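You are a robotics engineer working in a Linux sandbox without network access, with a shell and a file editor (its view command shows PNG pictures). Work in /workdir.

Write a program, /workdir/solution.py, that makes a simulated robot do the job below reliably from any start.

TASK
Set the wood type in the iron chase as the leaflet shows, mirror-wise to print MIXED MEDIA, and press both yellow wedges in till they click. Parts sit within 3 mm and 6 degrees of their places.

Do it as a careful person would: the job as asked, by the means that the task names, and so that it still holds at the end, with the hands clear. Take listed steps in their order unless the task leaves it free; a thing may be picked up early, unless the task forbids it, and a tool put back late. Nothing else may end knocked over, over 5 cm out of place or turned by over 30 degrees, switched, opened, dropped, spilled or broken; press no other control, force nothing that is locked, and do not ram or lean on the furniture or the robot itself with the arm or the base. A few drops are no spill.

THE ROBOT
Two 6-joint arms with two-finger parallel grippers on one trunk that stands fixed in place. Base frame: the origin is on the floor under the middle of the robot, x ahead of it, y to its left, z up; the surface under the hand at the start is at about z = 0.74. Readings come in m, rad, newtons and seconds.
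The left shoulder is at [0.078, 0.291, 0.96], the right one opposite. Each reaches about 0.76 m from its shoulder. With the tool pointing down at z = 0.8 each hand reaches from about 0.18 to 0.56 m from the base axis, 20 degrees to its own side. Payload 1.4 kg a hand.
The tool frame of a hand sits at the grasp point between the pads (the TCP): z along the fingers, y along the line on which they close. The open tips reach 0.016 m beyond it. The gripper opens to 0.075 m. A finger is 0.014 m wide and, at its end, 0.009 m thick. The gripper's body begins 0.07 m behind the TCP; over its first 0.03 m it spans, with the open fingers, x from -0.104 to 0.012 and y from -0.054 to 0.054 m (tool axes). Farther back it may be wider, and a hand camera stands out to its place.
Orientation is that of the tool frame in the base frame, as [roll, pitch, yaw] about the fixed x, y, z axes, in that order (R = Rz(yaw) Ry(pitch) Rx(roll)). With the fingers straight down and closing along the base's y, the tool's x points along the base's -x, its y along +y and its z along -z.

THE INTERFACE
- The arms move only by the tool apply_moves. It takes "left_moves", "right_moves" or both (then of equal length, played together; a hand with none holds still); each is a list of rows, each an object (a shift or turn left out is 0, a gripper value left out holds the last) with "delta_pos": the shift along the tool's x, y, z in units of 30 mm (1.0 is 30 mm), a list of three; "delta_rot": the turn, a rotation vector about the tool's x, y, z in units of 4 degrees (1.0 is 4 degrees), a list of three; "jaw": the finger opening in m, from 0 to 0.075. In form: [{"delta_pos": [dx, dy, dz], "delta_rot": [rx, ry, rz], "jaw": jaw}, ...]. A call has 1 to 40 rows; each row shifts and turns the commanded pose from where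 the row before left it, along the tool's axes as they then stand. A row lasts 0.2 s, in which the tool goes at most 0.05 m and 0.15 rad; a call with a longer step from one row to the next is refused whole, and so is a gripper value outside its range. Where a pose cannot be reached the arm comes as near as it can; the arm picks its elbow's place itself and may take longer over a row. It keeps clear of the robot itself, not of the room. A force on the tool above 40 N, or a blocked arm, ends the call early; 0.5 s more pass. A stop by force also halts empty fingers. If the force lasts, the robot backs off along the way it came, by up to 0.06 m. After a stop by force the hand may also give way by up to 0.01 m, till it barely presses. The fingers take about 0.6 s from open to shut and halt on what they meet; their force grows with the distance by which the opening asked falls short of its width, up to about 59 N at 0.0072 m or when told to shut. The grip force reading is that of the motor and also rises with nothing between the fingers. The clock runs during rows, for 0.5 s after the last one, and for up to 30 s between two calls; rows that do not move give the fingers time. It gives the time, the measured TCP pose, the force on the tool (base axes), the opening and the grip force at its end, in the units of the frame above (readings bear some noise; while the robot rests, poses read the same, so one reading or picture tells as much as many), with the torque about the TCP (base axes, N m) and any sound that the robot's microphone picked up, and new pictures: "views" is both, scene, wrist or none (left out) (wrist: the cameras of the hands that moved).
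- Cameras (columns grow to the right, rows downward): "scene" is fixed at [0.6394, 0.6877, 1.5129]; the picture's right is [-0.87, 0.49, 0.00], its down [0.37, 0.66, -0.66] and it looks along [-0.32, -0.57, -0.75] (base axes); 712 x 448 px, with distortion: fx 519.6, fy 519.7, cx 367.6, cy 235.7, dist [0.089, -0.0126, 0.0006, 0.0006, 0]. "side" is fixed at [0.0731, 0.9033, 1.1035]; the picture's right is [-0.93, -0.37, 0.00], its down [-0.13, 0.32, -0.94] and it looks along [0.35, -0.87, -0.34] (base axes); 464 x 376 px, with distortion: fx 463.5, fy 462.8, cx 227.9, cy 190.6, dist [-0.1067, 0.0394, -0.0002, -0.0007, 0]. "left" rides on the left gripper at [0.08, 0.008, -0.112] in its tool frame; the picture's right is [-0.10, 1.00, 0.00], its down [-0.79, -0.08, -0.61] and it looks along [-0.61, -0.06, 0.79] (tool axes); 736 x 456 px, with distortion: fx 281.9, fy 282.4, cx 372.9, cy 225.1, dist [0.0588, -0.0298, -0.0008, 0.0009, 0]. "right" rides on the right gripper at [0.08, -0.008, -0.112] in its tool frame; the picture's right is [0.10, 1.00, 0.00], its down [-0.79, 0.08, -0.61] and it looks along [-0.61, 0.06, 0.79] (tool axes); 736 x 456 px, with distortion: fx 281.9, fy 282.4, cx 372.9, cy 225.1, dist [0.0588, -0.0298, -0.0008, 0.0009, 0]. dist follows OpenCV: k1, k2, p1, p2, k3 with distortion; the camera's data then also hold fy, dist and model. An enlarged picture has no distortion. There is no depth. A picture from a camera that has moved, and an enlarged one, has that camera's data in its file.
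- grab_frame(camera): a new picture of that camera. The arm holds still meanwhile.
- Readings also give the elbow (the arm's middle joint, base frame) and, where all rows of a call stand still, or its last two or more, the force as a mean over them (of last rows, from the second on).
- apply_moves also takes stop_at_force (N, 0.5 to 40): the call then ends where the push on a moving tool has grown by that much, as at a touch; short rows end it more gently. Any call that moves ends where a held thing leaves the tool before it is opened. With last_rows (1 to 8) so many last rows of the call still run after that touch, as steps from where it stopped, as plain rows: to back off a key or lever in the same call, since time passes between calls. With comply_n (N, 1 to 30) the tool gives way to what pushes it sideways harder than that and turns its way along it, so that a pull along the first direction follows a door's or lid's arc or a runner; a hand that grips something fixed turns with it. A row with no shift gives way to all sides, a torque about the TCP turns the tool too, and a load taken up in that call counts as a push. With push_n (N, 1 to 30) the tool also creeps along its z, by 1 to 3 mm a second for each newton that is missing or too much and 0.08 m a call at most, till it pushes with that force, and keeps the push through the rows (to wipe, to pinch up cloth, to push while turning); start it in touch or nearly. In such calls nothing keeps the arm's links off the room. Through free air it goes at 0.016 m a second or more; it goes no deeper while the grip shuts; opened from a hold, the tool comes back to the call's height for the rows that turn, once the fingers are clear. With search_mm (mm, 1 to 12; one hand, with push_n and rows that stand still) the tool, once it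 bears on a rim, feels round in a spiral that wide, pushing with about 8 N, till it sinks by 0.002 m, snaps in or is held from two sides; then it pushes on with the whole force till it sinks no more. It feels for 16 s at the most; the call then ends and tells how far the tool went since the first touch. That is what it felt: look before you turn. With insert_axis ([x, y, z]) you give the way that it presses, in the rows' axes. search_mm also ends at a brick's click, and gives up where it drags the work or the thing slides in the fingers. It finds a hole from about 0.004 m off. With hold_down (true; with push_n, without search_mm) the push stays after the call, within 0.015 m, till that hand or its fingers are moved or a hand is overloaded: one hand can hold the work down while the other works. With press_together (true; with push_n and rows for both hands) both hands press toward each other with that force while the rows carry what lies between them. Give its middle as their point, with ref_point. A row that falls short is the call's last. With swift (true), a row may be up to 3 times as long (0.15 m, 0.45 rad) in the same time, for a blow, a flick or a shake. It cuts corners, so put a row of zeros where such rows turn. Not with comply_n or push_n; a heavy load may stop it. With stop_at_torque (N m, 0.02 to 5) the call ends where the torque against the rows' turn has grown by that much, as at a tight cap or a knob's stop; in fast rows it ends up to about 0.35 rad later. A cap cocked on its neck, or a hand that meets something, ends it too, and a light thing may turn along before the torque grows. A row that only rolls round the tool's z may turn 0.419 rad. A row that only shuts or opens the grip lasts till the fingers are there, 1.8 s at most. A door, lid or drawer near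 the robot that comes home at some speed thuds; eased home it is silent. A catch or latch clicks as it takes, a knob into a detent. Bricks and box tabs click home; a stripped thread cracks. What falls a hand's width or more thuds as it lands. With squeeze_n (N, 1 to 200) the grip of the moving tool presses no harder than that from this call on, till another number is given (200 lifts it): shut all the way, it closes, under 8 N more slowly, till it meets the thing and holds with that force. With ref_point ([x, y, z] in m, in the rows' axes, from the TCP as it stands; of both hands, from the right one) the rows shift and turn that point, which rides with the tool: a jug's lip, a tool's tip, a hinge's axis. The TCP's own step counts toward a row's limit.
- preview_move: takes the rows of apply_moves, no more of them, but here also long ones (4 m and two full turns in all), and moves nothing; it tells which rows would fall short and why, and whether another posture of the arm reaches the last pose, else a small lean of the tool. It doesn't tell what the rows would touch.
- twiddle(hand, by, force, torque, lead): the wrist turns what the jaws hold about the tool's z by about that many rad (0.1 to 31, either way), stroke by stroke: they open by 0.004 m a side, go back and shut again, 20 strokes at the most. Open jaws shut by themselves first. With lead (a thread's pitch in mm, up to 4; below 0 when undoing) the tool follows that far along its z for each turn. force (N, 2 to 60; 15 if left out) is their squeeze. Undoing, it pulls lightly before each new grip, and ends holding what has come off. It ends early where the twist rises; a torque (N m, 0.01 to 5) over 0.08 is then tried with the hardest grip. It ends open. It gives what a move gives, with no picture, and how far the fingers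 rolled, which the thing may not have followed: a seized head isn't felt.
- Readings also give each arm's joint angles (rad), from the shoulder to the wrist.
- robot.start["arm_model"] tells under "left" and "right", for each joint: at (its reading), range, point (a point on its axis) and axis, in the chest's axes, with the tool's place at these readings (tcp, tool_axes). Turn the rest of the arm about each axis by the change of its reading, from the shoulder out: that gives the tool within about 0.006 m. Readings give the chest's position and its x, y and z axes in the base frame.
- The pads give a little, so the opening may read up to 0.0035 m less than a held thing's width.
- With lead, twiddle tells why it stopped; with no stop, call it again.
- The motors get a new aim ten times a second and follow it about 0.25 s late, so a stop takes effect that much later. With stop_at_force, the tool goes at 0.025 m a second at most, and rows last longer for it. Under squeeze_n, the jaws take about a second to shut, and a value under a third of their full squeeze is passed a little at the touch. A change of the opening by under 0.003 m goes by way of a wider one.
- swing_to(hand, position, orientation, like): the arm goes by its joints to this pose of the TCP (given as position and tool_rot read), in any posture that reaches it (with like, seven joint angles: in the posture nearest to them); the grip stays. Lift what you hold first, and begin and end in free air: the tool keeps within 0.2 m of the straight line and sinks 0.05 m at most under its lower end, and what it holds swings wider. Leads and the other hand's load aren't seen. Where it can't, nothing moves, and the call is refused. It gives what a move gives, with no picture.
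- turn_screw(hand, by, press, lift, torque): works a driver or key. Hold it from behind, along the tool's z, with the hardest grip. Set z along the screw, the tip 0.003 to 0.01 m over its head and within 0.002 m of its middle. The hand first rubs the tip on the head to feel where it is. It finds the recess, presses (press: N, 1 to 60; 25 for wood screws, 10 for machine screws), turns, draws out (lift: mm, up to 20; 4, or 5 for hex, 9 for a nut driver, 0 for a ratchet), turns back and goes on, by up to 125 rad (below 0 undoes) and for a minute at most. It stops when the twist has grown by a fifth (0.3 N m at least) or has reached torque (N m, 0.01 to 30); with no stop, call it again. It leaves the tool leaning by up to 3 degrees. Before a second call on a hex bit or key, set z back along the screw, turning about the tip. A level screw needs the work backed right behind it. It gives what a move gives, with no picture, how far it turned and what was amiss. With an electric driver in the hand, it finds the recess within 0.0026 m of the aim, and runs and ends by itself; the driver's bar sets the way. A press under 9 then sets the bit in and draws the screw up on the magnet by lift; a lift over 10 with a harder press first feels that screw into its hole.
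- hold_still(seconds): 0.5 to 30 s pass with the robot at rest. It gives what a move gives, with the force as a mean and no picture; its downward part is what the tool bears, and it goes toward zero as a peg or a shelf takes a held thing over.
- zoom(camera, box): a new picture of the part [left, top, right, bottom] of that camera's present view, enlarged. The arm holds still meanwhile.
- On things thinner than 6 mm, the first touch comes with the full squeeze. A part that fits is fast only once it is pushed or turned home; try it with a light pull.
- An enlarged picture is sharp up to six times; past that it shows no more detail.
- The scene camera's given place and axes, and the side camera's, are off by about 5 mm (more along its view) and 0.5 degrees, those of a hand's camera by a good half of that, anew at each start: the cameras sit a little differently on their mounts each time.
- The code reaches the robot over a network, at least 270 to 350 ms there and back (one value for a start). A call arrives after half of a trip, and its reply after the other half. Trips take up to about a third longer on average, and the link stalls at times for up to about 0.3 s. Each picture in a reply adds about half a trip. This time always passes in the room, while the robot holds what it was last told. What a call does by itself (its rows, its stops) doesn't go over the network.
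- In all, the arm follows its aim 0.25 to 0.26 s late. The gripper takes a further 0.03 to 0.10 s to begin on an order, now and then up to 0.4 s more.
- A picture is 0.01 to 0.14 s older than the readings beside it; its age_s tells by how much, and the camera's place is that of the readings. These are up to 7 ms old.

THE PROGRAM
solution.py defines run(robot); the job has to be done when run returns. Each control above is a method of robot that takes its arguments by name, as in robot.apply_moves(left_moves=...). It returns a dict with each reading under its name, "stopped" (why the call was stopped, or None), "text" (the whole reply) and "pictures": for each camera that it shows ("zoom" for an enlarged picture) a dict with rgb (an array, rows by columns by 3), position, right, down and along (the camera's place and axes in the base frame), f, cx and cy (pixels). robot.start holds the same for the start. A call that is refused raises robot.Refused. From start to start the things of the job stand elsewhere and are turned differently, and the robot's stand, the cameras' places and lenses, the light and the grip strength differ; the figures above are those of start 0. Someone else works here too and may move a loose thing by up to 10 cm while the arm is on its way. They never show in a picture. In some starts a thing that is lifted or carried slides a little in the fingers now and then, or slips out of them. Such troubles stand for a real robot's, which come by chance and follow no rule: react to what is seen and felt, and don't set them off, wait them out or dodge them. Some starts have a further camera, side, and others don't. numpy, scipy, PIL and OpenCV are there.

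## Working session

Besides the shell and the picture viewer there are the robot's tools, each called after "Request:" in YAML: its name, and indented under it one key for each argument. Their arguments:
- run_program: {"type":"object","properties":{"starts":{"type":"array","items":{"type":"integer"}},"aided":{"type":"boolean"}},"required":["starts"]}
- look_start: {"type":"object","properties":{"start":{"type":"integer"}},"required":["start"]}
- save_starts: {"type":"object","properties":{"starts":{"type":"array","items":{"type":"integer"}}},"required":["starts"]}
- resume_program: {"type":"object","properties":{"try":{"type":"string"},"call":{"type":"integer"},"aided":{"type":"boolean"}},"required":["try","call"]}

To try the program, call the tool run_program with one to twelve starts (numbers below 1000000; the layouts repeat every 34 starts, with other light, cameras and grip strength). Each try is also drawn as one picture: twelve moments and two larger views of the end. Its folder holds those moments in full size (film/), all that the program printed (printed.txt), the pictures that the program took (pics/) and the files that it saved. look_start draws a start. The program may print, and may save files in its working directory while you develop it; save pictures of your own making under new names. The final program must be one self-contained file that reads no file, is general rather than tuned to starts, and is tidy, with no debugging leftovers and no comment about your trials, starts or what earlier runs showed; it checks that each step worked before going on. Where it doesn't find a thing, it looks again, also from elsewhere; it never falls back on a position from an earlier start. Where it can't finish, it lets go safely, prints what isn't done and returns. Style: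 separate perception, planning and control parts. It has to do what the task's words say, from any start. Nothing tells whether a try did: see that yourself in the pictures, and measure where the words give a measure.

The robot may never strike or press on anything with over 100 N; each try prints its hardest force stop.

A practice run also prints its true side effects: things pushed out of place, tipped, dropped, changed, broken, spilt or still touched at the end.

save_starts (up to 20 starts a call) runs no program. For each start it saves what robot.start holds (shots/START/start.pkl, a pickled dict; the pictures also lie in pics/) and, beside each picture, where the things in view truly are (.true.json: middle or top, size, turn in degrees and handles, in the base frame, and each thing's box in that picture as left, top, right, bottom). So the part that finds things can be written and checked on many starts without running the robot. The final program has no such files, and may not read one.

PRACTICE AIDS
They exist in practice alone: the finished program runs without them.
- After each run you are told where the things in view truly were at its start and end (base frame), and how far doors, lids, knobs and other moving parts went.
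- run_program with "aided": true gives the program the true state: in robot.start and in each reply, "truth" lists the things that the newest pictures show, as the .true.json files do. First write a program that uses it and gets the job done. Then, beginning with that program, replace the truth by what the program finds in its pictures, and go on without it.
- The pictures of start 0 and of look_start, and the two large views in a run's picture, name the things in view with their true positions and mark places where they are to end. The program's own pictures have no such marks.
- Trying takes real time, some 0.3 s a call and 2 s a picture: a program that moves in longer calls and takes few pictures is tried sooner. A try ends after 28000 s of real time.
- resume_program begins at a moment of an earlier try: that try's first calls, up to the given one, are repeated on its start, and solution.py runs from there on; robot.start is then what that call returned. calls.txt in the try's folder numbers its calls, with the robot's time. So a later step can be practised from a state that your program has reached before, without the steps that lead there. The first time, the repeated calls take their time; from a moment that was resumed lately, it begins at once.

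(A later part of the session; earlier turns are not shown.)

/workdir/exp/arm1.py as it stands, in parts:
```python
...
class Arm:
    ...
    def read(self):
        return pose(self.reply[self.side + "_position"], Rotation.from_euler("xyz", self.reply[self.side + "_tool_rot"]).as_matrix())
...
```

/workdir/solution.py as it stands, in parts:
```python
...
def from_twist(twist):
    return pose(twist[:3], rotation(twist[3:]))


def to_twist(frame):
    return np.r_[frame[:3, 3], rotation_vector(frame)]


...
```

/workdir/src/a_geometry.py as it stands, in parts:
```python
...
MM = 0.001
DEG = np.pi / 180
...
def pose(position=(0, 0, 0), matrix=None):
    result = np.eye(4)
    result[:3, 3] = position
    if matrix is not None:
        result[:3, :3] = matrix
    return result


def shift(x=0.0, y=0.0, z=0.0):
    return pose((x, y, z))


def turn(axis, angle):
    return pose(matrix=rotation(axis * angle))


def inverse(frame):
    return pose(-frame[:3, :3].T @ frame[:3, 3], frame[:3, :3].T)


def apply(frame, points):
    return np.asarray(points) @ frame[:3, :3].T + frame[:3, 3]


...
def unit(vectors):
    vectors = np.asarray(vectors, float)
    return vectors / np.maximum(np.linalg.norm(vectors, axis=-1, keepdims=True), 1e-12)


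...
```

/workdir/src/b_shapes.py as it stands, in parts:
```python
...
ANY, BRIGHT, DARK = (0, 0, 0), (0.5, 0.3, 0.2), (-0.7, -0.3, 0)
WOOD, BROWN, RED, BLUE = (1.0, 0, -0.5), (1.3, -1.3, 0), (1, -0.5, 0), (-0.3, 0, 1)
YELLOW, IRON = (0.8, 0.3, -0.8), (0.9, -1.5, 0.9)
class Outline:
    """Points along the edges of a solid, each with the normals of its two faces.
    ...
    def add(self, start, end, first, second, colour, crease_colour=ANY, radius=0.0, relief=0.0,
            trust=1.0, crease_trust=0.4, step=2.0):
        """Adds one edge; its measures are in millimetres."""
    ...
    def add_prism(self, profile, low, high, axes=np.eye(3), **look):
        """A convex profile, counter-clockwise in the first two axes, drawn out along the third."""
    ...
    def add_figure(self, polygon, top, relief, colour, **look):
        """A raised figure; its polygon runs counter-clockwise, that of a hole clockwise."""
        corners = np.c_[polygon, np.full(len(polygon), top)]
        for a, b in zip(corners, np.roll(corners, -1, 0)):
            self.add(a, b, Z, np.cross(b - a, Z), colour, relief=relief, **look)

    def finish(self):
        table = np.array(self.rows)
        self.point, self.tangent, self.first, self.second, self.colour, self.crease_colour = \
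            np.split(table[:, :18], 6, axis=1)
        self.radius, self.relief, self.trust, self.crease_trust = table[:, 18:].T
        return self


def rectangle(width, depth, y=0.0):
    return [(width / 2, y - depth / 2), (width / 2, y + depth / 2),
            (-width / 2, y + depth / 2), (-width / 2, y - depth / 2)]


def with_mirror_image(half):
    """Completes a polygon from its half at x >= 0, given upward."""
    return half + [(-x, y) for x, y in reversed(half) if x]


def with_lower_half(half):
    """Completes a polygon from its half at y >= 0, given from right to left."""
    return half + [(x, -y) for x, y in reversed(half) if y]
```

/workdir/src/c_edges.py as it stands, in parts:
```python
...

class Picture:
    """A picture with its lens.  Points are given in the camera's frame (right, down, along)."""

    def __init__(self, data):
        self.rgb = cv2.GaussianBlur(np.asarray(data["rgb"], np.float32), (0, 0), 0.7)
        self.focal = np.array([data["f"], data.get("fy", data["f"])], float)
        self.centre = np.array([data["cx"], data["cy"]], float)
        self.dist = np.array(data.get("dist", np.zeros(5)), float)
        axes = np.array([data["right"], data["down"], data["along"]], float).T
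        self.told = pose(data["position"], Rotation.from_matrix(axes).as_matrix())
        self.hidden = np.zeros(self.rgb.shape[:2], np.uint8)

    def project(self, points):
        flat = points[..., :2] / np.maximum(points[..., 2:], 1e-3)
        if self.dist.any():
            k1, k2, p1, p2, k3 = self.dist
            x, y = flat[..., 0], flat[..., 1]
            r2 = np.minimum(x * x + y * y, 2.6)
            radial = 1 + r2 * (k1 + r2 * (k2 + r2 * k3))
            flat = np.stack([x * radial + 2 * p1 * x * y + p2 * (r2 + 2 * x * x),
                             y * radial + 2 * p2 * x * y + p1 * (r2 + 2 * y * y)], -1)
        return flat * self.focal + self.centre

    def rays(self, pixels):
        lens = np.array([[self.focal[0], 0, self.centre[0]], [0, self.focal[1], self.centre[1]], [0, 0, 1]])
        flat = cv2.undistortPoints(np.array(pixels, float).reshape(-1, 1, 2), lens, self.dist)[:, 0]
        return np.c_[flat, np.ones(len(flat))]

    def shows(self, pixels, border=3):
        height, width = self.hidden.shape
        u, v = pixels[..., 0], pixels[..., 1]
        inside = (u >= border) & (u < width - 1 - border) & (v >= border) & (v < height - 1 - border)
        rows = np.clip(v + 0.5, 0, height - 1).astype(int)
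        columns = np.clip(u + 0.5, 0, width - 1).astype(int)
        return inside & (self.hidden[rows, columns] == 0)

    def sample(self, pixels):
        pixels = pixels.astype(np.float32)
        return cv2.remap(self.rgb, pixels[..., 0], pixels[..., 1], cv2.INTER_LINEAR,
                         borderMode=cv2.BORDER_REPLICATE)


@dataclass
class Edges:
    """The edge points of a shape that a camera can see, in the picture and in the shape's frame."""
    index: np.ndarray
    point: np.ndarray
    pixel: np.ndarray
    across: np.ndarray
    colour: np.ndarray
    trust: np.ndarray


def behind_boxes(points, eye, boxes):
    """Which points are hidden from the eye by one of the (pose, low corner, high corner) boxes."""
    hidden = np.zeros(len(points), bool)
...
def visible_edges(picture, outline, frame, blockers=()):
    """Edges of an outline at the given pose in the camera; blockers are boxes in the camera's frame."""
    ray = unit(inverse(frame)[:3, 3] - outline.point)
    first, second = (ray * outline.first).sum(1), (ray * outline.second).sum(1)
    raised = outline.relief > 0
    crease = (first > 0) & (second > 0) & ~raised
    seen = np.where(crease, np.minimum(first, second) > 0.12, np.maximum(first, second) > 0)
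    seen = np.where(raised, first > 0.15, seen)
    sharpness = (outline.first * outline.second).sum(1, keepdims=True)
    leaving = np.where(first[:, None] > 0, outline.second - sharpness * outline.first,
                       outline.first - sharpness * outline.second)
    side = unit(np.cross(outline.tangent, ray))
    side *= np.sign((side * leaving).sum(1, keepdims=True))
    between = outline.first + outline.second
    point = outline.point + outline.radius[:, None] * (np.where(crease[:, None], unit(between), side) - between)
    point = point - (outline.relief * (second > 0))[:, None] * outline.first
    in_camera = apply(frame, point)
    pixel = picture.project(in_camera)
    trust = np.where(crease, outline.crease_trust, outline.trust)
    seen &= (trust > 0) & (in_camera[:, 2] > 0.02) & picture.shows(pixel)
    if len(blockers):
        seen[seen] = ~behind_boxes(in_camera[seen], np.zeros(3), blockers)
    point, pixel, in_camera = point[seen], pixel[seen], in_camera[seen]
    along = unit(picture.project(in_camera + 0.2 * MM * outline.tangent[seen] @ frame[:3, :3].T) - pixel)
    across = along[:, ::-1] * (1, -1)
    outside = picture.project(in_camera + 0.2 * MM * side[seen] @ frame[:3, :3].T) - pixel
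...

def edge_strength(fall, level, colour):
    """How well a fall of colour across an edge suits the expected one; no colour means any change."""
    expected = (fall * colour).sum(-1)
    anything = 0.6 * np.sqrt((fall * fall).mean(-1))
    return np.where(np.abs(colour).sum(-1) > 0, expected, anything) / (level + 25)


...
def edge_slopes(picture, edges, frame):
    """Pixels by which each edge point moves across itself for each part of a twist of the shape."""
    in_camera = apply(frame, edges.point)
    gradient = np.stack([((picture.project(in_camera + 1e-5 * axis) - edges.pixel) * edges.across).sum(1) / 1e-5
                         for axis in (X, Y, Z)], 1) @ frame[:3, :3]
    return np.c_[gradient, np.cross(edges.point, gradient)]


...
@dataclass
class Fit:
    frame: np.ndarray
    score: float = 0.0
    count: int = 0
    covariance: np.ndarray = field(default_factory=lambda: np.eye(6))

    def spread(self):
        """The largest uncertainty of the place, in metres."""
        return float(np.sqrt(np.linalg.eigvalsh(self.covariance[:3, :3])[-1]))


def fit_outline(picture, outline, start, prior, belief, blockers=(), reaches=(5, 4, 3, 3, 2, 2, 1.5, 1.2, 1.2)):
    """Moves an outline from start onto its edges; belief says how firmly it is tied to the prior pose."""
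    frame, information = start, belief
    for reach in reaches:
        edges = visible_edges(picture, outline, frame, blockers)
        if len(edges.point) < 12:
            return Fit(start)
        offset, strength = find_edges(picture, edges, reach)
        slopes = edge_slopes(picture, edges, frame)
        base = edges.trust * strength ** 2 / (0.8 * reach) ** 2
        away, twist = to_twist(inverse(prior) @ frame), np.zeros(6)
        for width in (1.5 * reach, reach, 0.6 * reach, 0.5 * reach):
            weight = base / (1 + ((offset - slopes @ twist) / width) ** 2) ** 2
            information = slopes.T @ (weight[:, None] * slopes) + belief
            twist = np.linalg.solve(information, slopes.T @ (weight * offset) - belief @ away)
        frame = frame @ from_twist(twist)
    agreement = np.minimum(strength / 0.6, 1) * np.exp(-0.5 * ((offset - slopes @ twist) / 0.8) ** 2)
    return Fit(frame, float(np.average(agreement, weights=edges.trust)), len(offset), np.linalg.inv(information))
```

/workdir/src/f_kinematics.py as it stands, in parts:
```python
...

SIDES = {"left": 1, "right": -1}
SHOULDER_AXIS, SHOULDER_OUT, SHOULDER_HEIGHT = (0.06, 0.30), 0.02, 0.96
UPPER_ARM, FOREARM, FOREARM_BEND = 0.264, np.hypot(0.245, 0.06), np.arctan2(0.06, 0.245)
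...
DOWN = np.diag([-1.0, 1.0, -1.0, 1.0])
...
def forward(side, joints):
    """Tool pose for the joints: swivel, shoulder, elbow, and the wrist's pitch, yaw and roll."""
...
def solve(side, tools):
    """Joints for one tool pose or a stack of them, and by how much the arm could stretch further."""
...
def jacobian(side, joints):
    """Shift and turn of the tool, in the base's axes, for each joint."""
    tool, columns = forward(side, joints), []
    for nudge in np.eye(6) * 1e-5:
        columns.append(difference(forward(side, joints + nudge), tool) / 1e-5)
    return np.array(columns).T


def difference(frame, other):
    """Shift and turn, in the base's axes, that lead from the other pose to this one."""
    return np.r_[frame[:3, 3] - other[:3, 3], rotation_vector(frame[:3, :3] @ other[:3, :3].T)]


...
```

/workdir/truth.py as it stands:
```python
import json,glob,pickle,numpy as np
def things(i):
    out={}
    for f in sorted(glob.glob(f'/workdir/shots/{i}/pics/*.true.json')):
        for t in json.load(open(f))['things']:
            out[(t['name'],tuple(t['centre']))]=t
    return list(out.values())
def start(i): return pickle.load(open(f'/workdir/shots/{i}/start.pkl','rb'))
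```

View /workdir/pics/a.png

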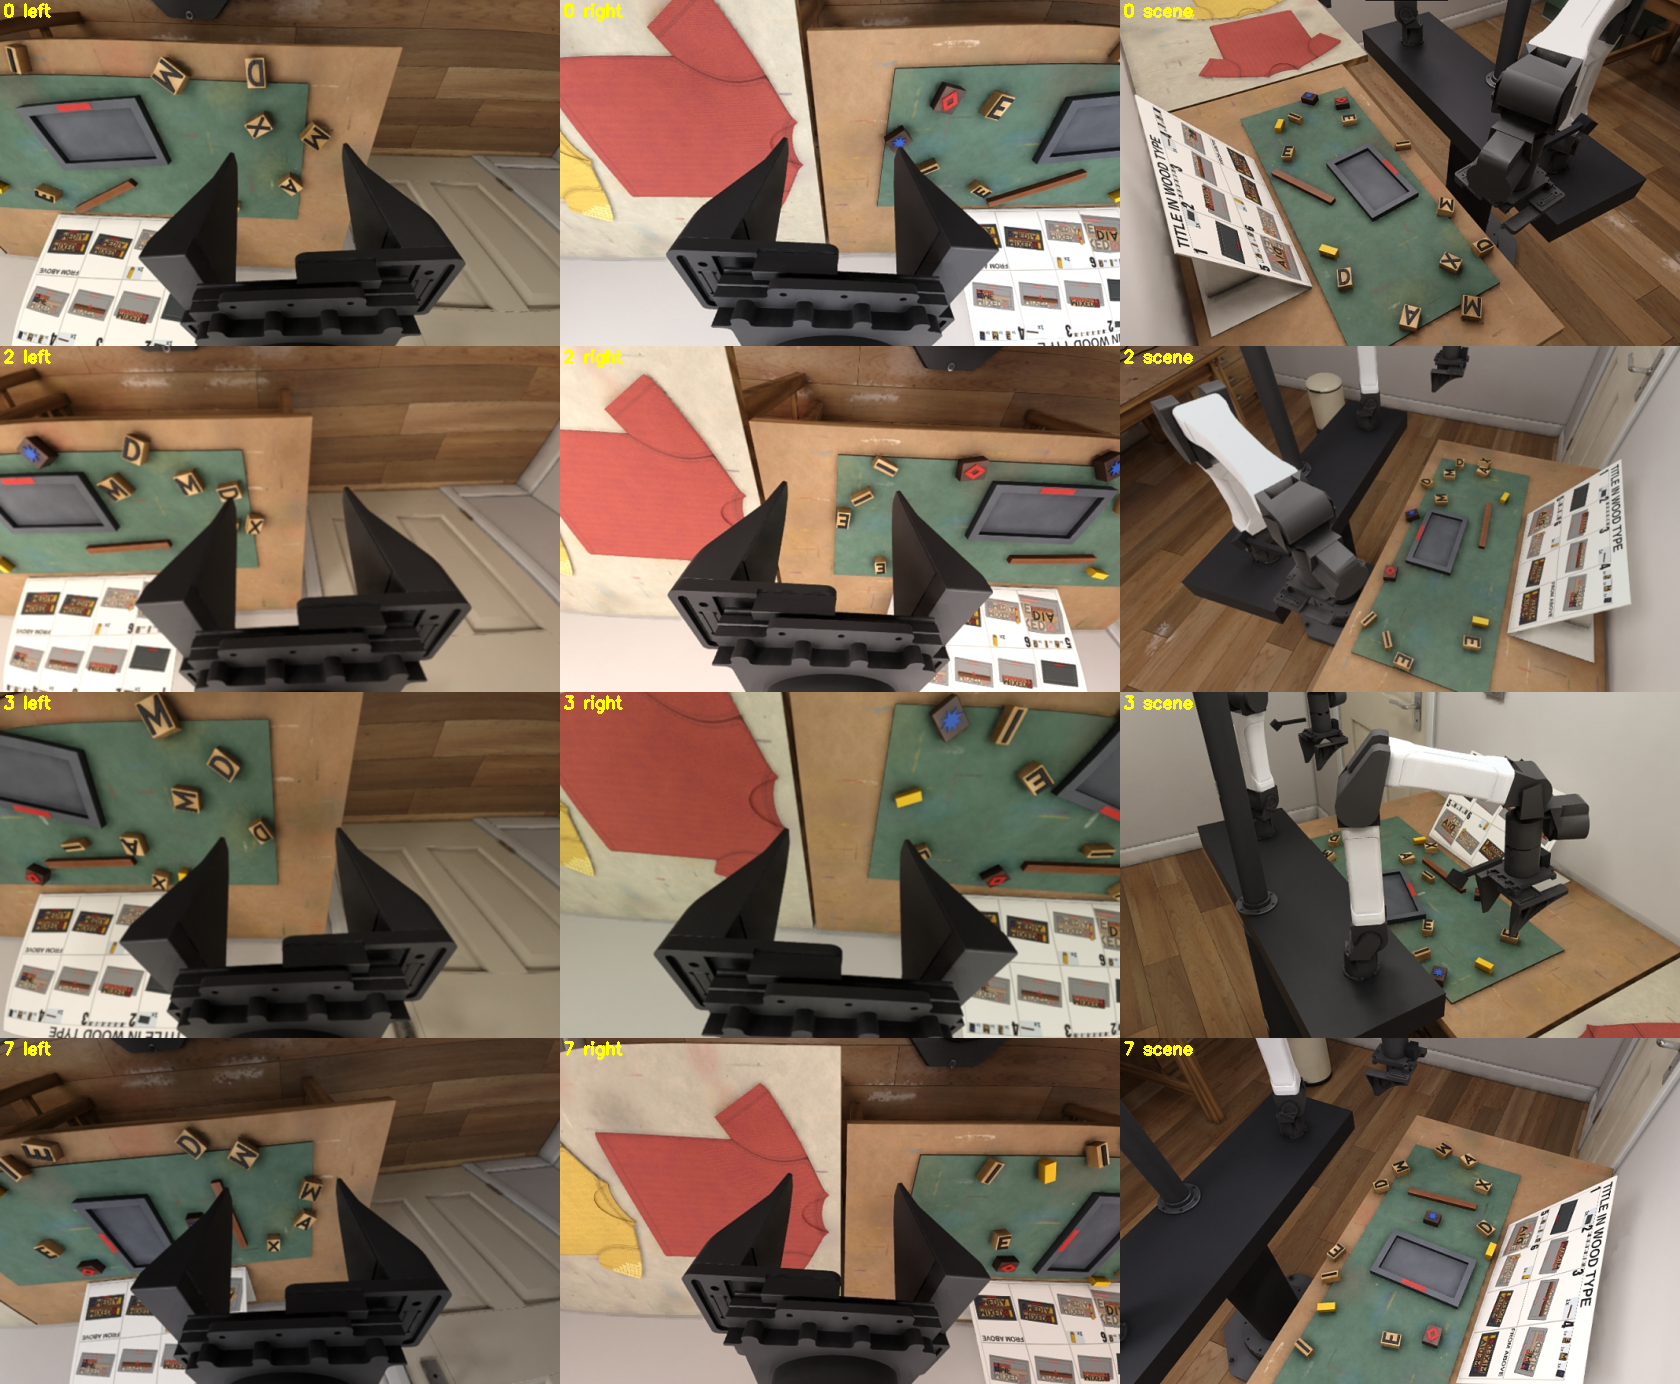

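View /workdir/pics/b.png

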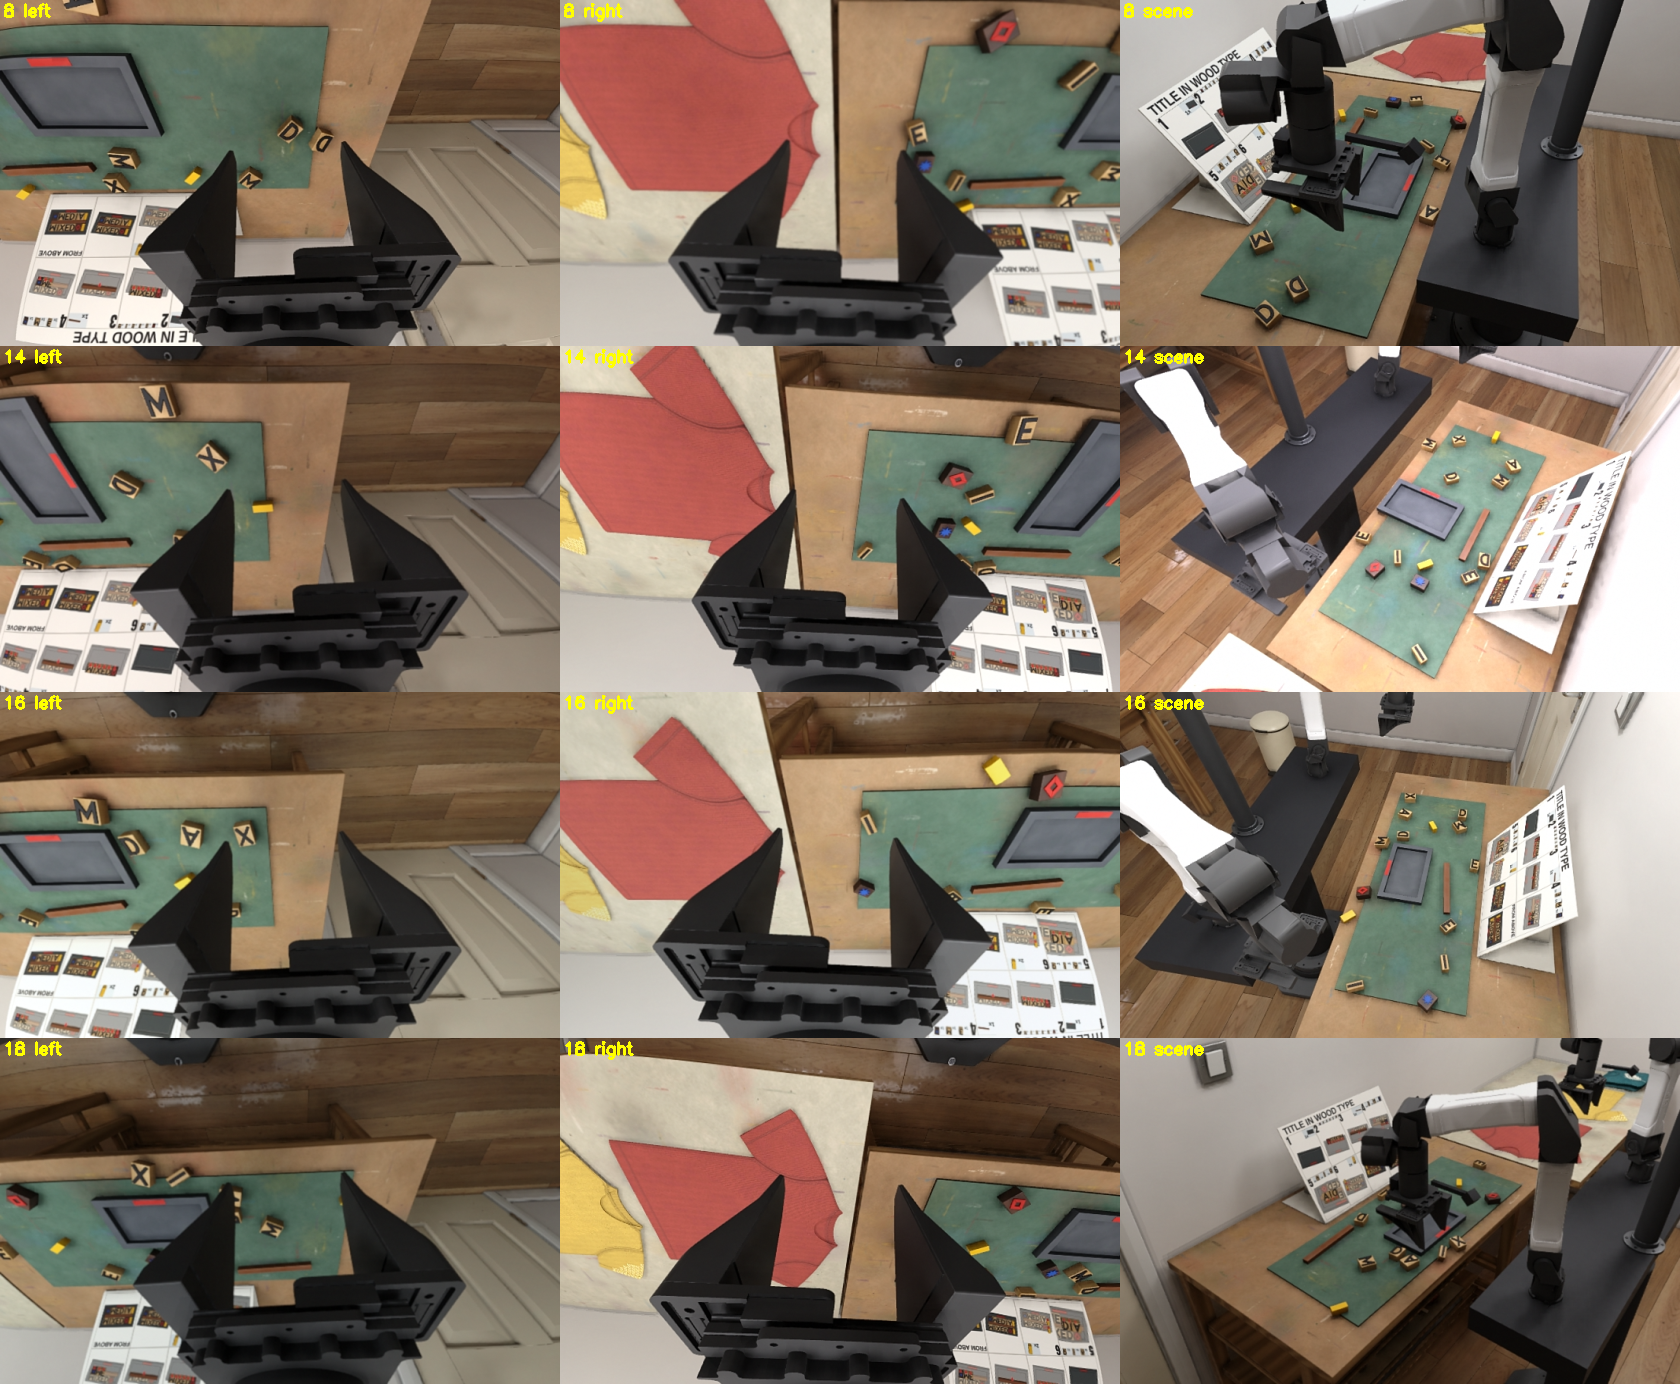

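```bash
cd /workdir; python3 - <<'E'
s=open('src/b_shapes.py').read()
s+='''

def half_ellipse(x, width, height):
    return [(x - width * np.sin(angle), height * np.cos(angle)) for angle in np.linspace(0, np.pi, 9)]


@dataclass(eq=False)
class Kind:
    """A kind of part: its body's size, its edges, and the turn after which it looks the same."""
    name: str
    size: np.ndarray
    outline: Outline
    period: float

    def box(self, frame, margin=0.0):
        return frame, self.size * (-0.5, -0.5, 0) - margin, self.size * (0.5, 0.5, 1) + margin


def block(name, width, figure, period=360, ink=DARK):
    outline, letter = Outline(), ink is DARK
    outline.add_prism(rectangle(width, 40), 0, 21, colour=WOOD if letter else ANY, radius=1.2,
                      trust=0.5, crease_trust=0.15)
    for polygon in figure:
        outline.add_figure(polygon, 23, 2 if letter else 0.2, ink, step=1.5)
    return Kind(name, np.array([width, 40, 21]) * MM, outline.finish(), period * DEG)


def wedge():
    outline = Outline()
    outline.add_prism([(5.3, 0), (8, 7.2), (8, 21), (-8, 21), (-8, 7.2), (-5.3, 0)], -19, 19,
                      np.array([X, Z, -Y]), colour=YELLOW, crease_trust=0.6, step=1.5)
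    return Kind("yellow wedge", np.array([16, 38, 21]) * MM, outline.finish(), np.pi)


def spacing_bar():
    outline = Outline()
    outline.add_prism(rectangle(186, 18), 0, 13, colour=BROWN, crease_colour=BRIGHT, radius=0.5, step=3)
    return Kind("spacing bar", np.array([186, 18, 13]) * MM, outline.finish(), np.pi)


def chase():
    outline = Outline()
    for (width, depth), facing, colour, trust in ((220, 131.1), 1, IRON, 0.6), ((188.85, 100.2), -1, BRIGHT, 0.3):
        corners = np.c_[rectangle(width, depth), np.full(4, 16)]
        for a, b in zip(corners, np.roll(corners, -1, 0)):
            outline.add(a, b, Z, facing * np.cross(b - a, Z), colour, BRIGHT, trust=trust, crease_trust=1, step=4)
    outline.add_figure(rectangle(60, 11, -58.15), 17.3, 0.01, RED)
    return Kind("iron chase", np.array([220, 131.1, 16]) * MM, outline.finish(), 2 * np.pi)


LETTER_M = block("letter M", 36, [with_mirror_image(
    [(0, -13.15), (9.87, 3.85), (9.87, -17.56), (15.72, -17.56), (15.72, 17.56), (11.02, 17.56), (0, -1.36)])])
LETTER_X = block("letter X", 30, [with_mirror_image(
    [(0, -5.31), (8.22, -17.68), (10.78, -17.68), (13.04, -16.17), (13.04, -14.44), (3.5, 0),
     (13.04, 14.44), (13.04, 16.17), (10.78, 17.68), (8.22, 17.68), (0, 5.31)])], 180)
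LETTER_D = block("letter D", 28, [[(11.76, -17.64), (11.76, 17.64)] + half_ellipse(0.54, 12.21, 17.64),
                                  ([(5.88, -11.82), (5.88, 11.82)] + half_ellipse(1.27, 6.98, 11.82))[::-1]])
LETTER_A = block("letter A", 33, [with_mirror_image(
    [(0, -9.68), (6.19, -9.68), (9.24, -17.61), (12.16, -17.61), (14.49, -16.52), (14.49, -15.08), (2.01, 17.61)]),
    [(0, 6.61), (3.95, -3.82), (-3.95, -3.82)]])
LETTER_E = block("letter E", 25, [with_lower_half(
    [(10.21, 17.67), (-10.21, 17.67), (-10.21, 11.86), (4.31, 11.86), (4.31, 2.92), (-6.57, 2.92)])])
LETTER_I = block("letter I", 17, [rectangle(5.86, 35.28)], 180)
DIAMOND = block("red diamond", 34, [[(13.58, 0), (0, 17.14), (-13.58, 0), (0, -17.14)],
                                    [(5.54, 0), (0, -7.04), (-5.54, 0), (0, 7.04)]], 180, RED)
STAR = block("blue star", 31, [[(radius * np.cos(i * np.pi / 8), radius * np.sin(i * np.pi / 8))
                                for i, radius in enumerate((13.76, 6.54) * 8)]], 180, BLUE)
WEDGE, BAR, CHASE = wedge(), spacing_bar(), chase()

MAT_TOP, MAT_THICKNESS = 0.746, 6 * MM
BED_HALF, BED_FLOOR, RED_MARK = np.array([94.4, 50.1]) * MM, 4.5 * MM, shift(y=-58.15 * MM)
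FAR_ROW = (LETTER_M, LETTER_I, LETTER_X, LETTER_E, LETTER_D, DIAMOND)
NEAR_ROW = (STAR, LETTER_M, LETTER_E, LETTER_D, LETTER_I, LETTER_A)
SMALL_KINDS = tuple(dict.fromkeys(FAR_ROW + NEAR_ROW + (WEDGE,)))


@dataclass(eq=False)
class Place:
    """Where a part belongs in the chase when all is pushed up into the far right corner."""
    kind: Kind
    frame: np.ndarray
    row: str


def row_places(kinds, row, far_side):
    end, places = BED_HALF[0], []
    for kind in kinds:
        width, depth, _ = kind.size
        places.append(Place(kind, shift(end - width / 2, far_side - depth / 2, BED_FLOOR), row))
        end -= width
    return places


def leaflet_order():
    """The far row, the bar, the near row, then the wedges; each row fills from its right end."""
    far = row_places(FAR_ROW + (WEDGE,), "far", BED_HALF[1])
    bar = row_places((BAR,), "middle", BED_HALF[1] - 40 * MM)
    near = row_places(NEAR_ROW + (WEDGE,), "near", BED_HALF[1] - 58 * MM)
    return far[:-1] + bar + near[:-1] + far[-1:] + near[-1:]


PLACES = leaflet_order()


# ======================================================================================
# The hand
# ======================================================================================

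SIDES = {"left": 1, "right": -1}
FINGERTIP = np.array([0.8, 0, 15.6]) * MM
WIDEST = 0.075


def nominal_mount(side):
    sign = SIDES[side]
    axes = np.array([[-0.098 * sign, 0.9952, 0], [-0.7878, -0.0773 * sign, -0.6112],
                     [-0.6083, -0.0598 * sign, 0.7913]]).T
    return pose((0.08, 0.008 * sign, -0.1112), Rotation.from_matrix(axes).as_matrix())


def on_finger(points, gap, sign):
    """Tool coordinates of points that are given in millimetres from one finger's pad."""
    return (np.array(points) * MM + (0, gap / 2, 0)) * (1, sign, 1)


def finger_outline(gap):
    outline, black = Outline(), (-0.3, -0.45, -0.25)
    outer = [(6.75, 2.06, 15.7), (6.9, 6.9, -12.23), (7.21, 18.14, -40)]
    inner = [(6.12, -0.12, 15.53), (-4.38, -0.26, 15.47), (-17.71, -0.3, 0), (-40.11, 1.24, -25)]
    for sign, (line, facing) in itertools.product((1, -1), ((outer, Y), (inner, -Y))):
        corners = on_finger(line, gap, sign) / MM
        for a, b in zip(corners, corners[1:]):
            outline.add(a, b, X, sign * facing, black, relief=0.001, step=1)
    return outline.finish()


def hand_hulls(gap):
    """Corners of convex pieces that together fill the fingers and the gripper's body."""
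    tip = [(x, y, 15.6) for x in (6.5, -4.4) for y in (0, 2.1)]
    middle = [(x, y, -12.2) for x in (7, -28.5) for y in (0, 7)]
    knee = [(x, y, -40) for x in (7.3, -56) for y in (0, 18.2)]
    root = [(x, y, -70) for x in (9, -92) for y in (0, 27)]
    pieces = [on_finger(piece, gap, sign) for sign in (1, -1)
              for piece in (tip + middle, middle + knee, knee + root)]
    return pieces + [np.array(list(itertools.product((12, -104), (-54, 54), (-70, -100)))) * MM]
'''
open('src/b_shapes.py','w').write(s)
s=open('src/f_kinematics.py').read().replace('SIDES = {"left": 1, "right": -1}\n','')
open('src/f_kinematics.py','w').write(s)

s=open('src/c_edges.py').read()
a=s.index('class Picture:');b=s.index('@dataclass\nclass Edges')
s=s[:a]+'''class Picture:
    """A picture with its lens, the camera's pose, and a mask of what the hand hides."""

    def __init__(self, data):
        self.rgb = cv2.GaussianBlur(np.asarray(data["rgb"], np.float32), (0, 0), 0.7)
        self.focal = np.array([data["f"], data.get("fy", data["f"])], float)
        self.centre = np.array([data["cx"], data["cy"]], float)
        self.dist = np.array(data.get("dist", np.zeros(5)), float)
        axes = np.array([data["right"], data["down"], data["along"]], float).T
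        self.camera = pose(data["position"], Rotation.from_matrix(axes).as_matrix())
        self.hidden = np.zeros(self.rgb.shape[:2], np.uint8)
        self.slopes = {}

    def project(self, points):
        local = (points - self.camera[:3, 3]) @ self.camera[:3, :3]
        flat = local[..., :2] / np.maximum(local[..., 2:], 1e-3)
        if self.dist.any():
            k1, k2, p1, p2, k3 = self.dist
            x, y = flat[..., 0], flat[..., 1]
            r2 = np.minimum(x * x + y * y, 2.6)
            radial = 1 + r2 * (k1 + r2 * (k2 + r2 * k3))
            flat = np.stack([x * radial + 2 * p1 * x * y + p2 * (r2 + 2 * x * x),
                             y * radial + 2 * p2 * x * y + p1 * (r2 + 2 * y * y)], -1)
        return flat * self.focal + self.centre

    def point_at(self, pixel, height):
        """Where the ray through a pixel meets a level plane."""
        lens = np.array([[self.focal[0], 0, self.centre[0]], [0, self.focal[1], self.centre[1]], [0, 0, 1]])
        flat = cv2.undistortPoints(np.array([[pixel]], float), lens, self.dist)[0, 0]
        ray = self.camera[:3, :3] @ np.r_[flat, 1]
        return self.camera[:3, 3] + ray * (height - self.camera[2, 3]) / min(ray[2], -1e-3)

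    def detail(self, point):
        """Pixels to a millimetre at a point."""
        return self.focal[0] * MM / max((point - self.camera[:3, 3]) @ self.camera[:3, 2], 0.02)

    def hide(self, hulls, margin=2):
        for corners in hulls:
            pixels = np.clip(self.project(corners), -4000, 4000).round().astype(np.int32)
            cv2.fillConvexPoly(self.hidden, cv2.convexHull(pixels), 1)
        self.hidden = cv2.dilate(self.hidden, np.ones((2 * margin + 1,) * 2, np.uint8))

    def shows(self, pixels, border=3):
        height, width = self.hidden.shape
        u, v = pixels[..., 0], pixels[..., 1]
        inside = (u >= border) & (u < width - 1 - border) & (v >= border) & (v < height - 1 - border)
        rows = np.clip(v + 0.5, 0, height - 1).astype(int)
        columns = np.clip(u + 0.5, 0, width - 1).astype(int)
        return inside & (self.hidden[rows, columns] == 0)

    def sample(self, pixels):
        pixels = pixels.astype(np.float32)
        return cv2.remap(self.rgb, pixels[..., 0], pixels[..., 1], cv2.INTER_LINEAR,
                         borderMode=cv2.BORDER_REPLICATE)

    def colour_falls(self, shrink):
        """How the colours fall to the right and downward in the shrunk picture, for their brightness."""
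        if shrink not in self.slopes:
            small = cv2.GaussianBlur(self.rgb, (0, 0), 1.1 * shrink)[::shrink, ::shrink]
            falls = np.dstack([cv2.Sobel(small, -1, 1, 0, ksize=1), cv2.Sobel(small, -1, 0, 1, ksize=1)])
            weight = (1.0 - self.hidden[::shrink, ::shrink]) / (small.mean(-1) + 25)
            self.slopes[shrink] = (-falls * weight[..., None]).astype(np.float32)
        return self.slopes[shrink]


'''+s[b:]
s=s.replace('''    trust: np.ndarray


def behind''','''    trust: np.ndarray
    share: float


def behind''').replace('''in the picture and in the shape's frame."""
    index: np.ndarray
''','''and their share of all that face it."""
    index: np.ndarray
''')
s=s.replace('''    """Edges of an outline at the given pose in the camera; blockers are boxes in the camera's frame."""
    ray = unit(inverse(frame)[:3, 3] - outline.point)''','''    """The edges of an outline at the given pose that neither the hand nor one of the boxes hides."""
    eye = picture.camera[:3, 3]
    ray = unit(apply(inverse(frame), eye) - outline.point)''')
a=s.index('    in_camera = apply(frame, point)\n');b=s.index('def edge_strength')
s=s[:a]+'''    placed = apply(frame, point)
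    pixel = picture.project(placed)
    trust = np.where(crease, outline.crease_trust, outline.trust)
    whole = trust[seen].sum()
    seen &= picture.shows(pixel)
    if len(blockers):
        seen[seen] = ~behind_boxes(placed[seen], eye, blockers)
    point, pixel, placed = point[seen], pixel[seen], placed[seen]
    along = unit(picture.project(placed + 0.2 * MM * outline.tangent[seen] @ frame[:3, :3].T) - pixel)
    across = along[:, ::-1] * (1, -1)
    outside = picture.project(placed + 0.2 * MM * side[seen] @ frame[:3, :3].T) - pixel
    across *= np.sign((across * outside).sum(1, keepdims=True))
    colour = np.where(crease[:, None], outline.crease_colour, outline.colour)[seen]
    return Edges(np.flatnonzero(seen), point, pixel, across, colour, trust[seen], trust[seen].sum() / max(whole, 1))


'''+s[b:]
s=s.replace('''    in_camera = apply(frame, edges.point)
    gradient = np.stack([((picture.project(in_camera + 1e-5''','''    placed = apply(frame, edges.point)
    gradient = np.stack([((picture.project(placed + 1e-5''')
s=s.replace('''class Fit:
    frame: np.ndarray
    score: float = 0.0
    count: int = 0
''','''class Fit:
    """A fitted pose, how well the visible edges agree with it (0 to 1), and what share of them is visible."""
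    frame: np.ndarray
    score: float = 0.0
    share: float = 0.0
''').replace("len(offset), np.linalg.inv","edges.share, np.linalg.inv")
open('src/c_edges.py','w').write(s)
E
cat > /tmp/a.py <<'E'
for f in ('a_geometry','b_shapes','c_edges','f_kinematics'): exec(open(f'/workdir/src/{f}.py').read())
np.set_printoptions(precision=2,suppress=True,linewidth=200)
def TT(p,yaw,pit=0): return pose(p)@turn(Z,yaw*DEG)@turn(Y,-pit*DEG)@DOWN
for p,yaw,pit in [((.27,.40,.99),5,0),((.27,.10,.99),-20,0),((.30,.10,.98),-10,0),((.40,.28,.93),0,0),((.42,.28,.95),0,10),((.40,.10,.90),-45,0),((.36,.05,.88),-90,0),((.40,.4,.93),20,0),((.30,.2,.93),0,-15)]:
    print(p,yaw,pit,*solve('left',TT(p,yaw,pit)))
print('max radius by height, yaw, pitch')
for z in (.772,.80,.83,.86):
  out=[]
  for yaw,pit in ((0,0),(0,15),(0,30),(0,40),(-90,0),(-90,25),(-45,25)):
    R=np.arange(.2,.8,.002);q,m=solve('left',np.array([TT((.06+r,.3,z),yaw,pit) for r in R]));ok=(q[:,3]<1.49)&(m>.012);out.append(R[ok].max())
  print(z,np.array(out)*1e3)
for p in PLACES: print(p.kind.name,p.frame[:3,3]*1e3,len(p.kind.outline.point),end='; ')
E
python3 /tmp/a.py; python3 -c "
import truth
s=truth.start(0);print(s.keys());print({k:v for k,v in s['arm_model']['left'].items()} if isinstance(s['arm_model']['left'],dict) else s['arm_model']['left'])" | cut -c1-2500
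```

```text
(0.27, 0.4, 0.99) 5 0 [ 0.39  0.01  1.78  1.36  0.   -0.3 ] 0.14515403336060645
(0.27, 0.1, 0.99) -20 0 [-0.71  0.22  1.53  1.38  0.    0.36] 0.10435209009108581
(0.3, 0.1, 0.98) -10 0 [-0.63  0.3   1.47  1.36  0.    0.46] 0.09493651647309476
(0.4, 0.28, 0.93) 0 0 [-0.05  0.45  1.48  1.22  0.    0.05] 0.0954059470293967
(0.42, 0.28, 0.95) 0 10 [-0.05  0.35  1.52  1.1   0.01  0.05] 0.10155517857150109
(0.4, 0.1, 0.9) -45 0 [-0.56  0.68  1.23  1.23  0.   -0.23] 0.061753348729842505
(0.36, 0.05, 0.88) -90 0 [-0.78  0.62  1.41  1.11  0.   -0.8 ] 0.08527549348906821
(0.4, 0.4, 0.93) 20 0 [0.29 0.5  1.39 1.25 0.   0.06] 0.0833952562013241
(0.3, 0.2, 0.93) 0 -15 [-0.3   0.36  1.68  1.36 -0.08  0.29] 0.12724230096317807
max radius by height, yaw, pitch
0.772 [476. 540. 604. 644. 518. 518. 564.]
0.8 [472. 536. 600. 642. 514. 514. 560.]
0.83 [468. 530. 596. 638. 510. 508. 554.]
0.86 [460. 522. 588. 632. 502. 500. 546.]
letter M [76.4 30.1  4.5] 304; letter I [49.9 30.1  4.5] 188; letter X [26.4 30.1  4.5] 252; letter E [-1.1 30.1  4.5] 250; letter D [-27.6  30.1   4.5] 248; red diamond [-58.6  30.1   4.5] 244; spacing bar [1.4 1.1 4.5] 280; blue star [ 78.9 -27.9   4.5] 228; letter M [ 45.4 -27.9   4.5] 304; letter E [ 14.9 -27.9   4.5] 250; letter D [-11.6 -27.9   4.5] 248; letter I [-34.1 -27.9   4.5] 188; letter A [-59.1 -27.9   4.5] 254; yellow wedge [-83.6  31.1   4.5] 224; yellow wedge [-83.6 -26.9   4.5] 224; dict_keys(['stopped', 'text', 'time_s', 'left_position', 'left_tool_rot', 'left_contact_force', 'left_torque', 'left_finger_gap', 'left_gripper_force', 'left_joint angles', 'left_elbow', 'right_position', 'right_tool_rot', 'right_contact_force', 'right_torque', 'right_finger_gap', 'right_gripper_force', 'right_joint angles', 'right_elbow', 'chest position',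 'chest axes', 'pictures', 'arm_model'])
{'at': [0.44209, 0.10367, 0.0, 1.61565, 1.41424, 1.57778, 0.44], 'range': [[-2.58309, 3.01942], [-1.53589, 2.05949], [0.0, 0.0], [0.03491, 3.05433], [-1.53589, 1.53589], [0.03491, 3.10669], [-2.05949, 2.05949]], 'point': [[0.06, 0.3, -0.0409], [0.0781, 0.2914, 0.0], [0.0781, 0.2914, 0.0], [0.1027, 0.2797, 0.2626], [0.3298, 0.1723, 0.2857], [0.366, 0.1551, 0.212], [0.3307, 0.1721, 0.1764]], 'axis': [[0.0, 0.0, -1.0], [0.4278, 0.9039, 0.0], [0.0, 0.0, 0.0], [0.4278, 0.9039, 0.0], [0.4278, 0.9039, 0.0], [0.9038, -0.4278, 0.0081], [-0.0103, -0.0028, 0.9999]], 'slides': [False, False, False, False, False, False, False], 'tcp': [0.2881, 0.1726, 0.0449], 'tool_axes': [[-0.9999, 0.0021, -0.0103], [0.0021, 1.0, 0.0028], [0.0103, 0.0028, -0.9999]]}
```

```bash
cd /workdir; cat >> src/f_kinematics.py <<'E'


def upright(x, y, z, yaw=0.0, pitch=0.0):
    """The tool pointing down with the camera toward -x, then pitched toward +x and turned by yaw."""
    return shift(x, y, z) @ turn(Z, yaw) @ turn(Y, -pitch) @ DOWN


def between(side, start, end, pace):
    """Poses that lead evenly by the joints from start to end, with the height changing evenly too."""
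    first, last = solve(side, start)[0], solve(side, end)[0]
    sweep = jacobian(side, (first + last) / 2) @ (last - first)
    count = int(np.ceil(max(np.linalg.norm(sweep[:3]) / pace, np.linalg.norm(sweep[3:]) / min(0.11, 7 * pace), 1)))
    tools = []
    for part in np.arange(1, count + 1) / count:
        tools.append(forward(side, first + part * (last - first)))
        tools[-1][2, 3] = start[2, 3] + part * (end[2, 3] - start[2, 3])
    return tools
E
cat > src/h_arm.py <<'E'


# ======================================================================================
# Control: one arm
# ======================================================================================

FAST, GENTLE = 0.036, 0.005
SHIFT_UNIT, TURN_UNIT, MOST_ROWS = 0.03, 4 * DEG, 40
CLOSE_UP = [140, 0, 600, 285]


class JointPlay:
    """Learns how far each joint trails its aim: a steady sag plus friction against the motion."""

    def __init__(self):
        self.state = np.c_[np.zeros(6), np.array([0.3, 0.8, 0.35, 0.35, 0.42, 0.37]) * DEG]
        self.noise = np.array([0.08, 0.15, 0.22, 0.18, 0.12, 0.1]) * DEG
        self.covariance = np.array([np.diag([0.2, 0.1]) ** 2 * DEG ** 2] * 6)

    def lead(self, motion):
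        return self.state[:, 0] + self.state[:, 1] * np.tanh(motion / (0.06 * DEG))

    def doubt(self, angle):
        self.covariance[:, 0, 0] += angle ** 2

    def learn(self, lag, motion):
        for joint in np.flatnonzero(np.abs(motion) > 0.15 * DEG):
            row = np.array([1.0, np.sign(motion[joint])])
            surprise = lag[joint] - row @ self.state[joint]
            if abs(surprise) > 1.2 * DEG:
                self.covariance[joint, 0, 0] += surprise ** 2
            spread = self.covariance[joint] @ row
            gain = spread / (row @ spread + self.noise[joint] ** 2)
            self.state[joint] += gain * surprise
            self.covariance[joint] -= np.outer(gain, spread)
        self.doubt(0.03 * DEG)


class Arm:
    """An arm with its gripper and camera.  offsets lead from the joints' readings to their true angles."""

    def __init__(self, robot, side):
        self.robot, self.side, self.reply = robot, side, robot.start
        self.mount, self.offsets = nominal_mount(side), np.zeros(6)
        self.play, self.aim = JointPlay(), self.read_pose()

    def reading(self, name):
        return self.reply[f"{self.side}_{name}"]

    def read_pose(self):
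        return pose(self.reading("position"), Rotation.from_euler("xyz", self.reading("tool_rot")).as_matrix())

    def read_joints(self):
        return solve(self.side, self.read_pose())[0]

    def tool(self):
        return forward(self.side, self.read_joints() + self.offsets)

    def look(self, box=CLOSE_UP):
        """A new picture of the hand's camera: the box enlarged, or without one the whole view."""
        if box is None:
            self.reply = self.robot.grab_frame(camera=self.side)
        else:
            self.reply = self.robot.zoom(camera=self.side, box=list(box))
        picture = Picture(self.reply["pictures"]["zoom" if box else self.side])
        picture.camera = self.tool() @ self.mount
        picture.hide([apply(self.tool(), hull) for hull in hand_hulls(self.reading("finger_gap"))])
        return picture

    def send(self, aims, jaw=None, **options):
        """Leads the commanded pose through the aims; False if the arm was stopped or held back."""
        rows = []
        for aim in aims:
            twist = to_twist(inverse(self.aim) @ aim)
            count = int(np.ceil(max(np.linalg.norm(twist[:3]) / 0.048, np.linalg.norm(twist[3:]) / 0.145, 1)))
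            for left in range(count, 0, -1):
                step = to_twist(inverse(self.aim) @ aim) / left
                self.aim = self.aim @ from_twist(step)
                rows.append({"delta_pos": (step[:3] / SHIFT_UNIT).tolist(),
                             "delta_rot": (step[3:] / TURN_UNIT).tolist()})
        if jaw is not None:
            rows[0]["jaw"] = float(np.clip(jaw, 0, WIDEST))
        for first in range(0, len(rows), MOST_ROWS):
            moves = {f"{self.side}_moves": rows[first:first + MOST_ROWS]}
            self.reply = self.robot.apply_moves(**moves, **options)
            if self.reply["stopped"] or "out of reach" in self.reply["text"] or "would meet" in self.reply["text"]:
                self.aim = self.read_pose()
                self.play.doubt(DEG)
                return False
        return True

    def follow(self, tools, pace=FAST, touching=False, **options):
        """Moves the tool through the poses, each joint led by as much as it is known to trail."""
        start = joints = self.read_joints()
        aims = []
        for tool in tools:
            steps = between(self.side, forward(self.side, joints + self.offsets), tool, pace)
            for number, step in enumerate(solve(self.side, np.array(steps))[0] - self.offsets):
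                motion = (step - joints) * len(steps)
                aims += [forward(self.side, angles + self.play.lead(motion))
                         for angles in ([step] if number else [joints, step])]
                joints = step
        done = self.send(aims, **options)
        moved = np.abs(self.read_joints() - start)
        self.play.doubt(0.15 * DEG * min(1, moved.max() / 0.3))
        if done and not touching:
            self.play.learn(solve(self.side, self.aim)[0] - self.read_joints(), motion * (moved > 0.12 * DEG))
        return done

    def settle(self, tool, within, tries=3, pace=2 * GENTLE):
        """Moves to a pose in free air until the readings agree with it; False if they do not."""
        for _ in range(tries):
            self.follow([tool], pace)
            if self.miss(tool) < within:
                return True
        return False

    def miss(self, tool):
        error = difference(self.tool(), tool)
        return max(np.linalg.norm(error[:3]), 0.06 * np.linalg.norm(error[3:]))

    def set_jaw(self, jaw):
        """Opens or shuts the fingers, with the arm resting where it is."""
        rest = forward(self.side, self.read_joints() + self.play.lead(np.zeros(6)))
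        self.send([rest] * 3, jaw)
        return self.reading("finger_gap")
E
cat > build.py <<'E'
import sys,glob
mods=sorted(glob.glob('/workdir/src/*.py'))
text=''.join(open(m).read() for m in mods)
for extra in sys.argv[1:]: text+='\n\n'+open(extra).read()
open('/workdir/solution.py','w').write(text)
compile(text,'solution.py','exec');print(len(text.splitlines()),'lines')
E
cat > exp/rec.py <<'E'
import pickle
def run(robot):
    arms=[Arm(robot,s) for s in SIDES];out=[]
    for a in arms: a.follow([upright(.27,SIDES[a.side]*.40,.99,SIDES[a.side]*5*DEG)])
    for a in arms:
        s=SIDES[a.side]
        for x,y,z,yaw in ((.27,.40,.99,5),(.30,.10,.98,-10),(.41,.30,.93,0)):
            a.follow([upright(x,s*y,z,s*yaw*DEG)]);pics=[]
            for box in (None,[20,0,400,236],[336,0,716,236]):
                a.look(box);pics.append(a.reply['pictures']['zoom' if box else a.side])
            out.append(dict(side=a.side,joints=a.read_joints(),gap=a.reading('finger_gap'),pics=pics))
        a.follow([upright(.27,s*.40,.99,s*5*DEG)])
    st=dict(robot.start);pickle.dump(dict(views=out,start=st),open('rec.pkl','wb'))
E
python3 build.py exp/rec.py; df -h /workdir | tail -1
```

```text
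720 lines
/dev/vda        252G  1.8G   80G   3% /
```

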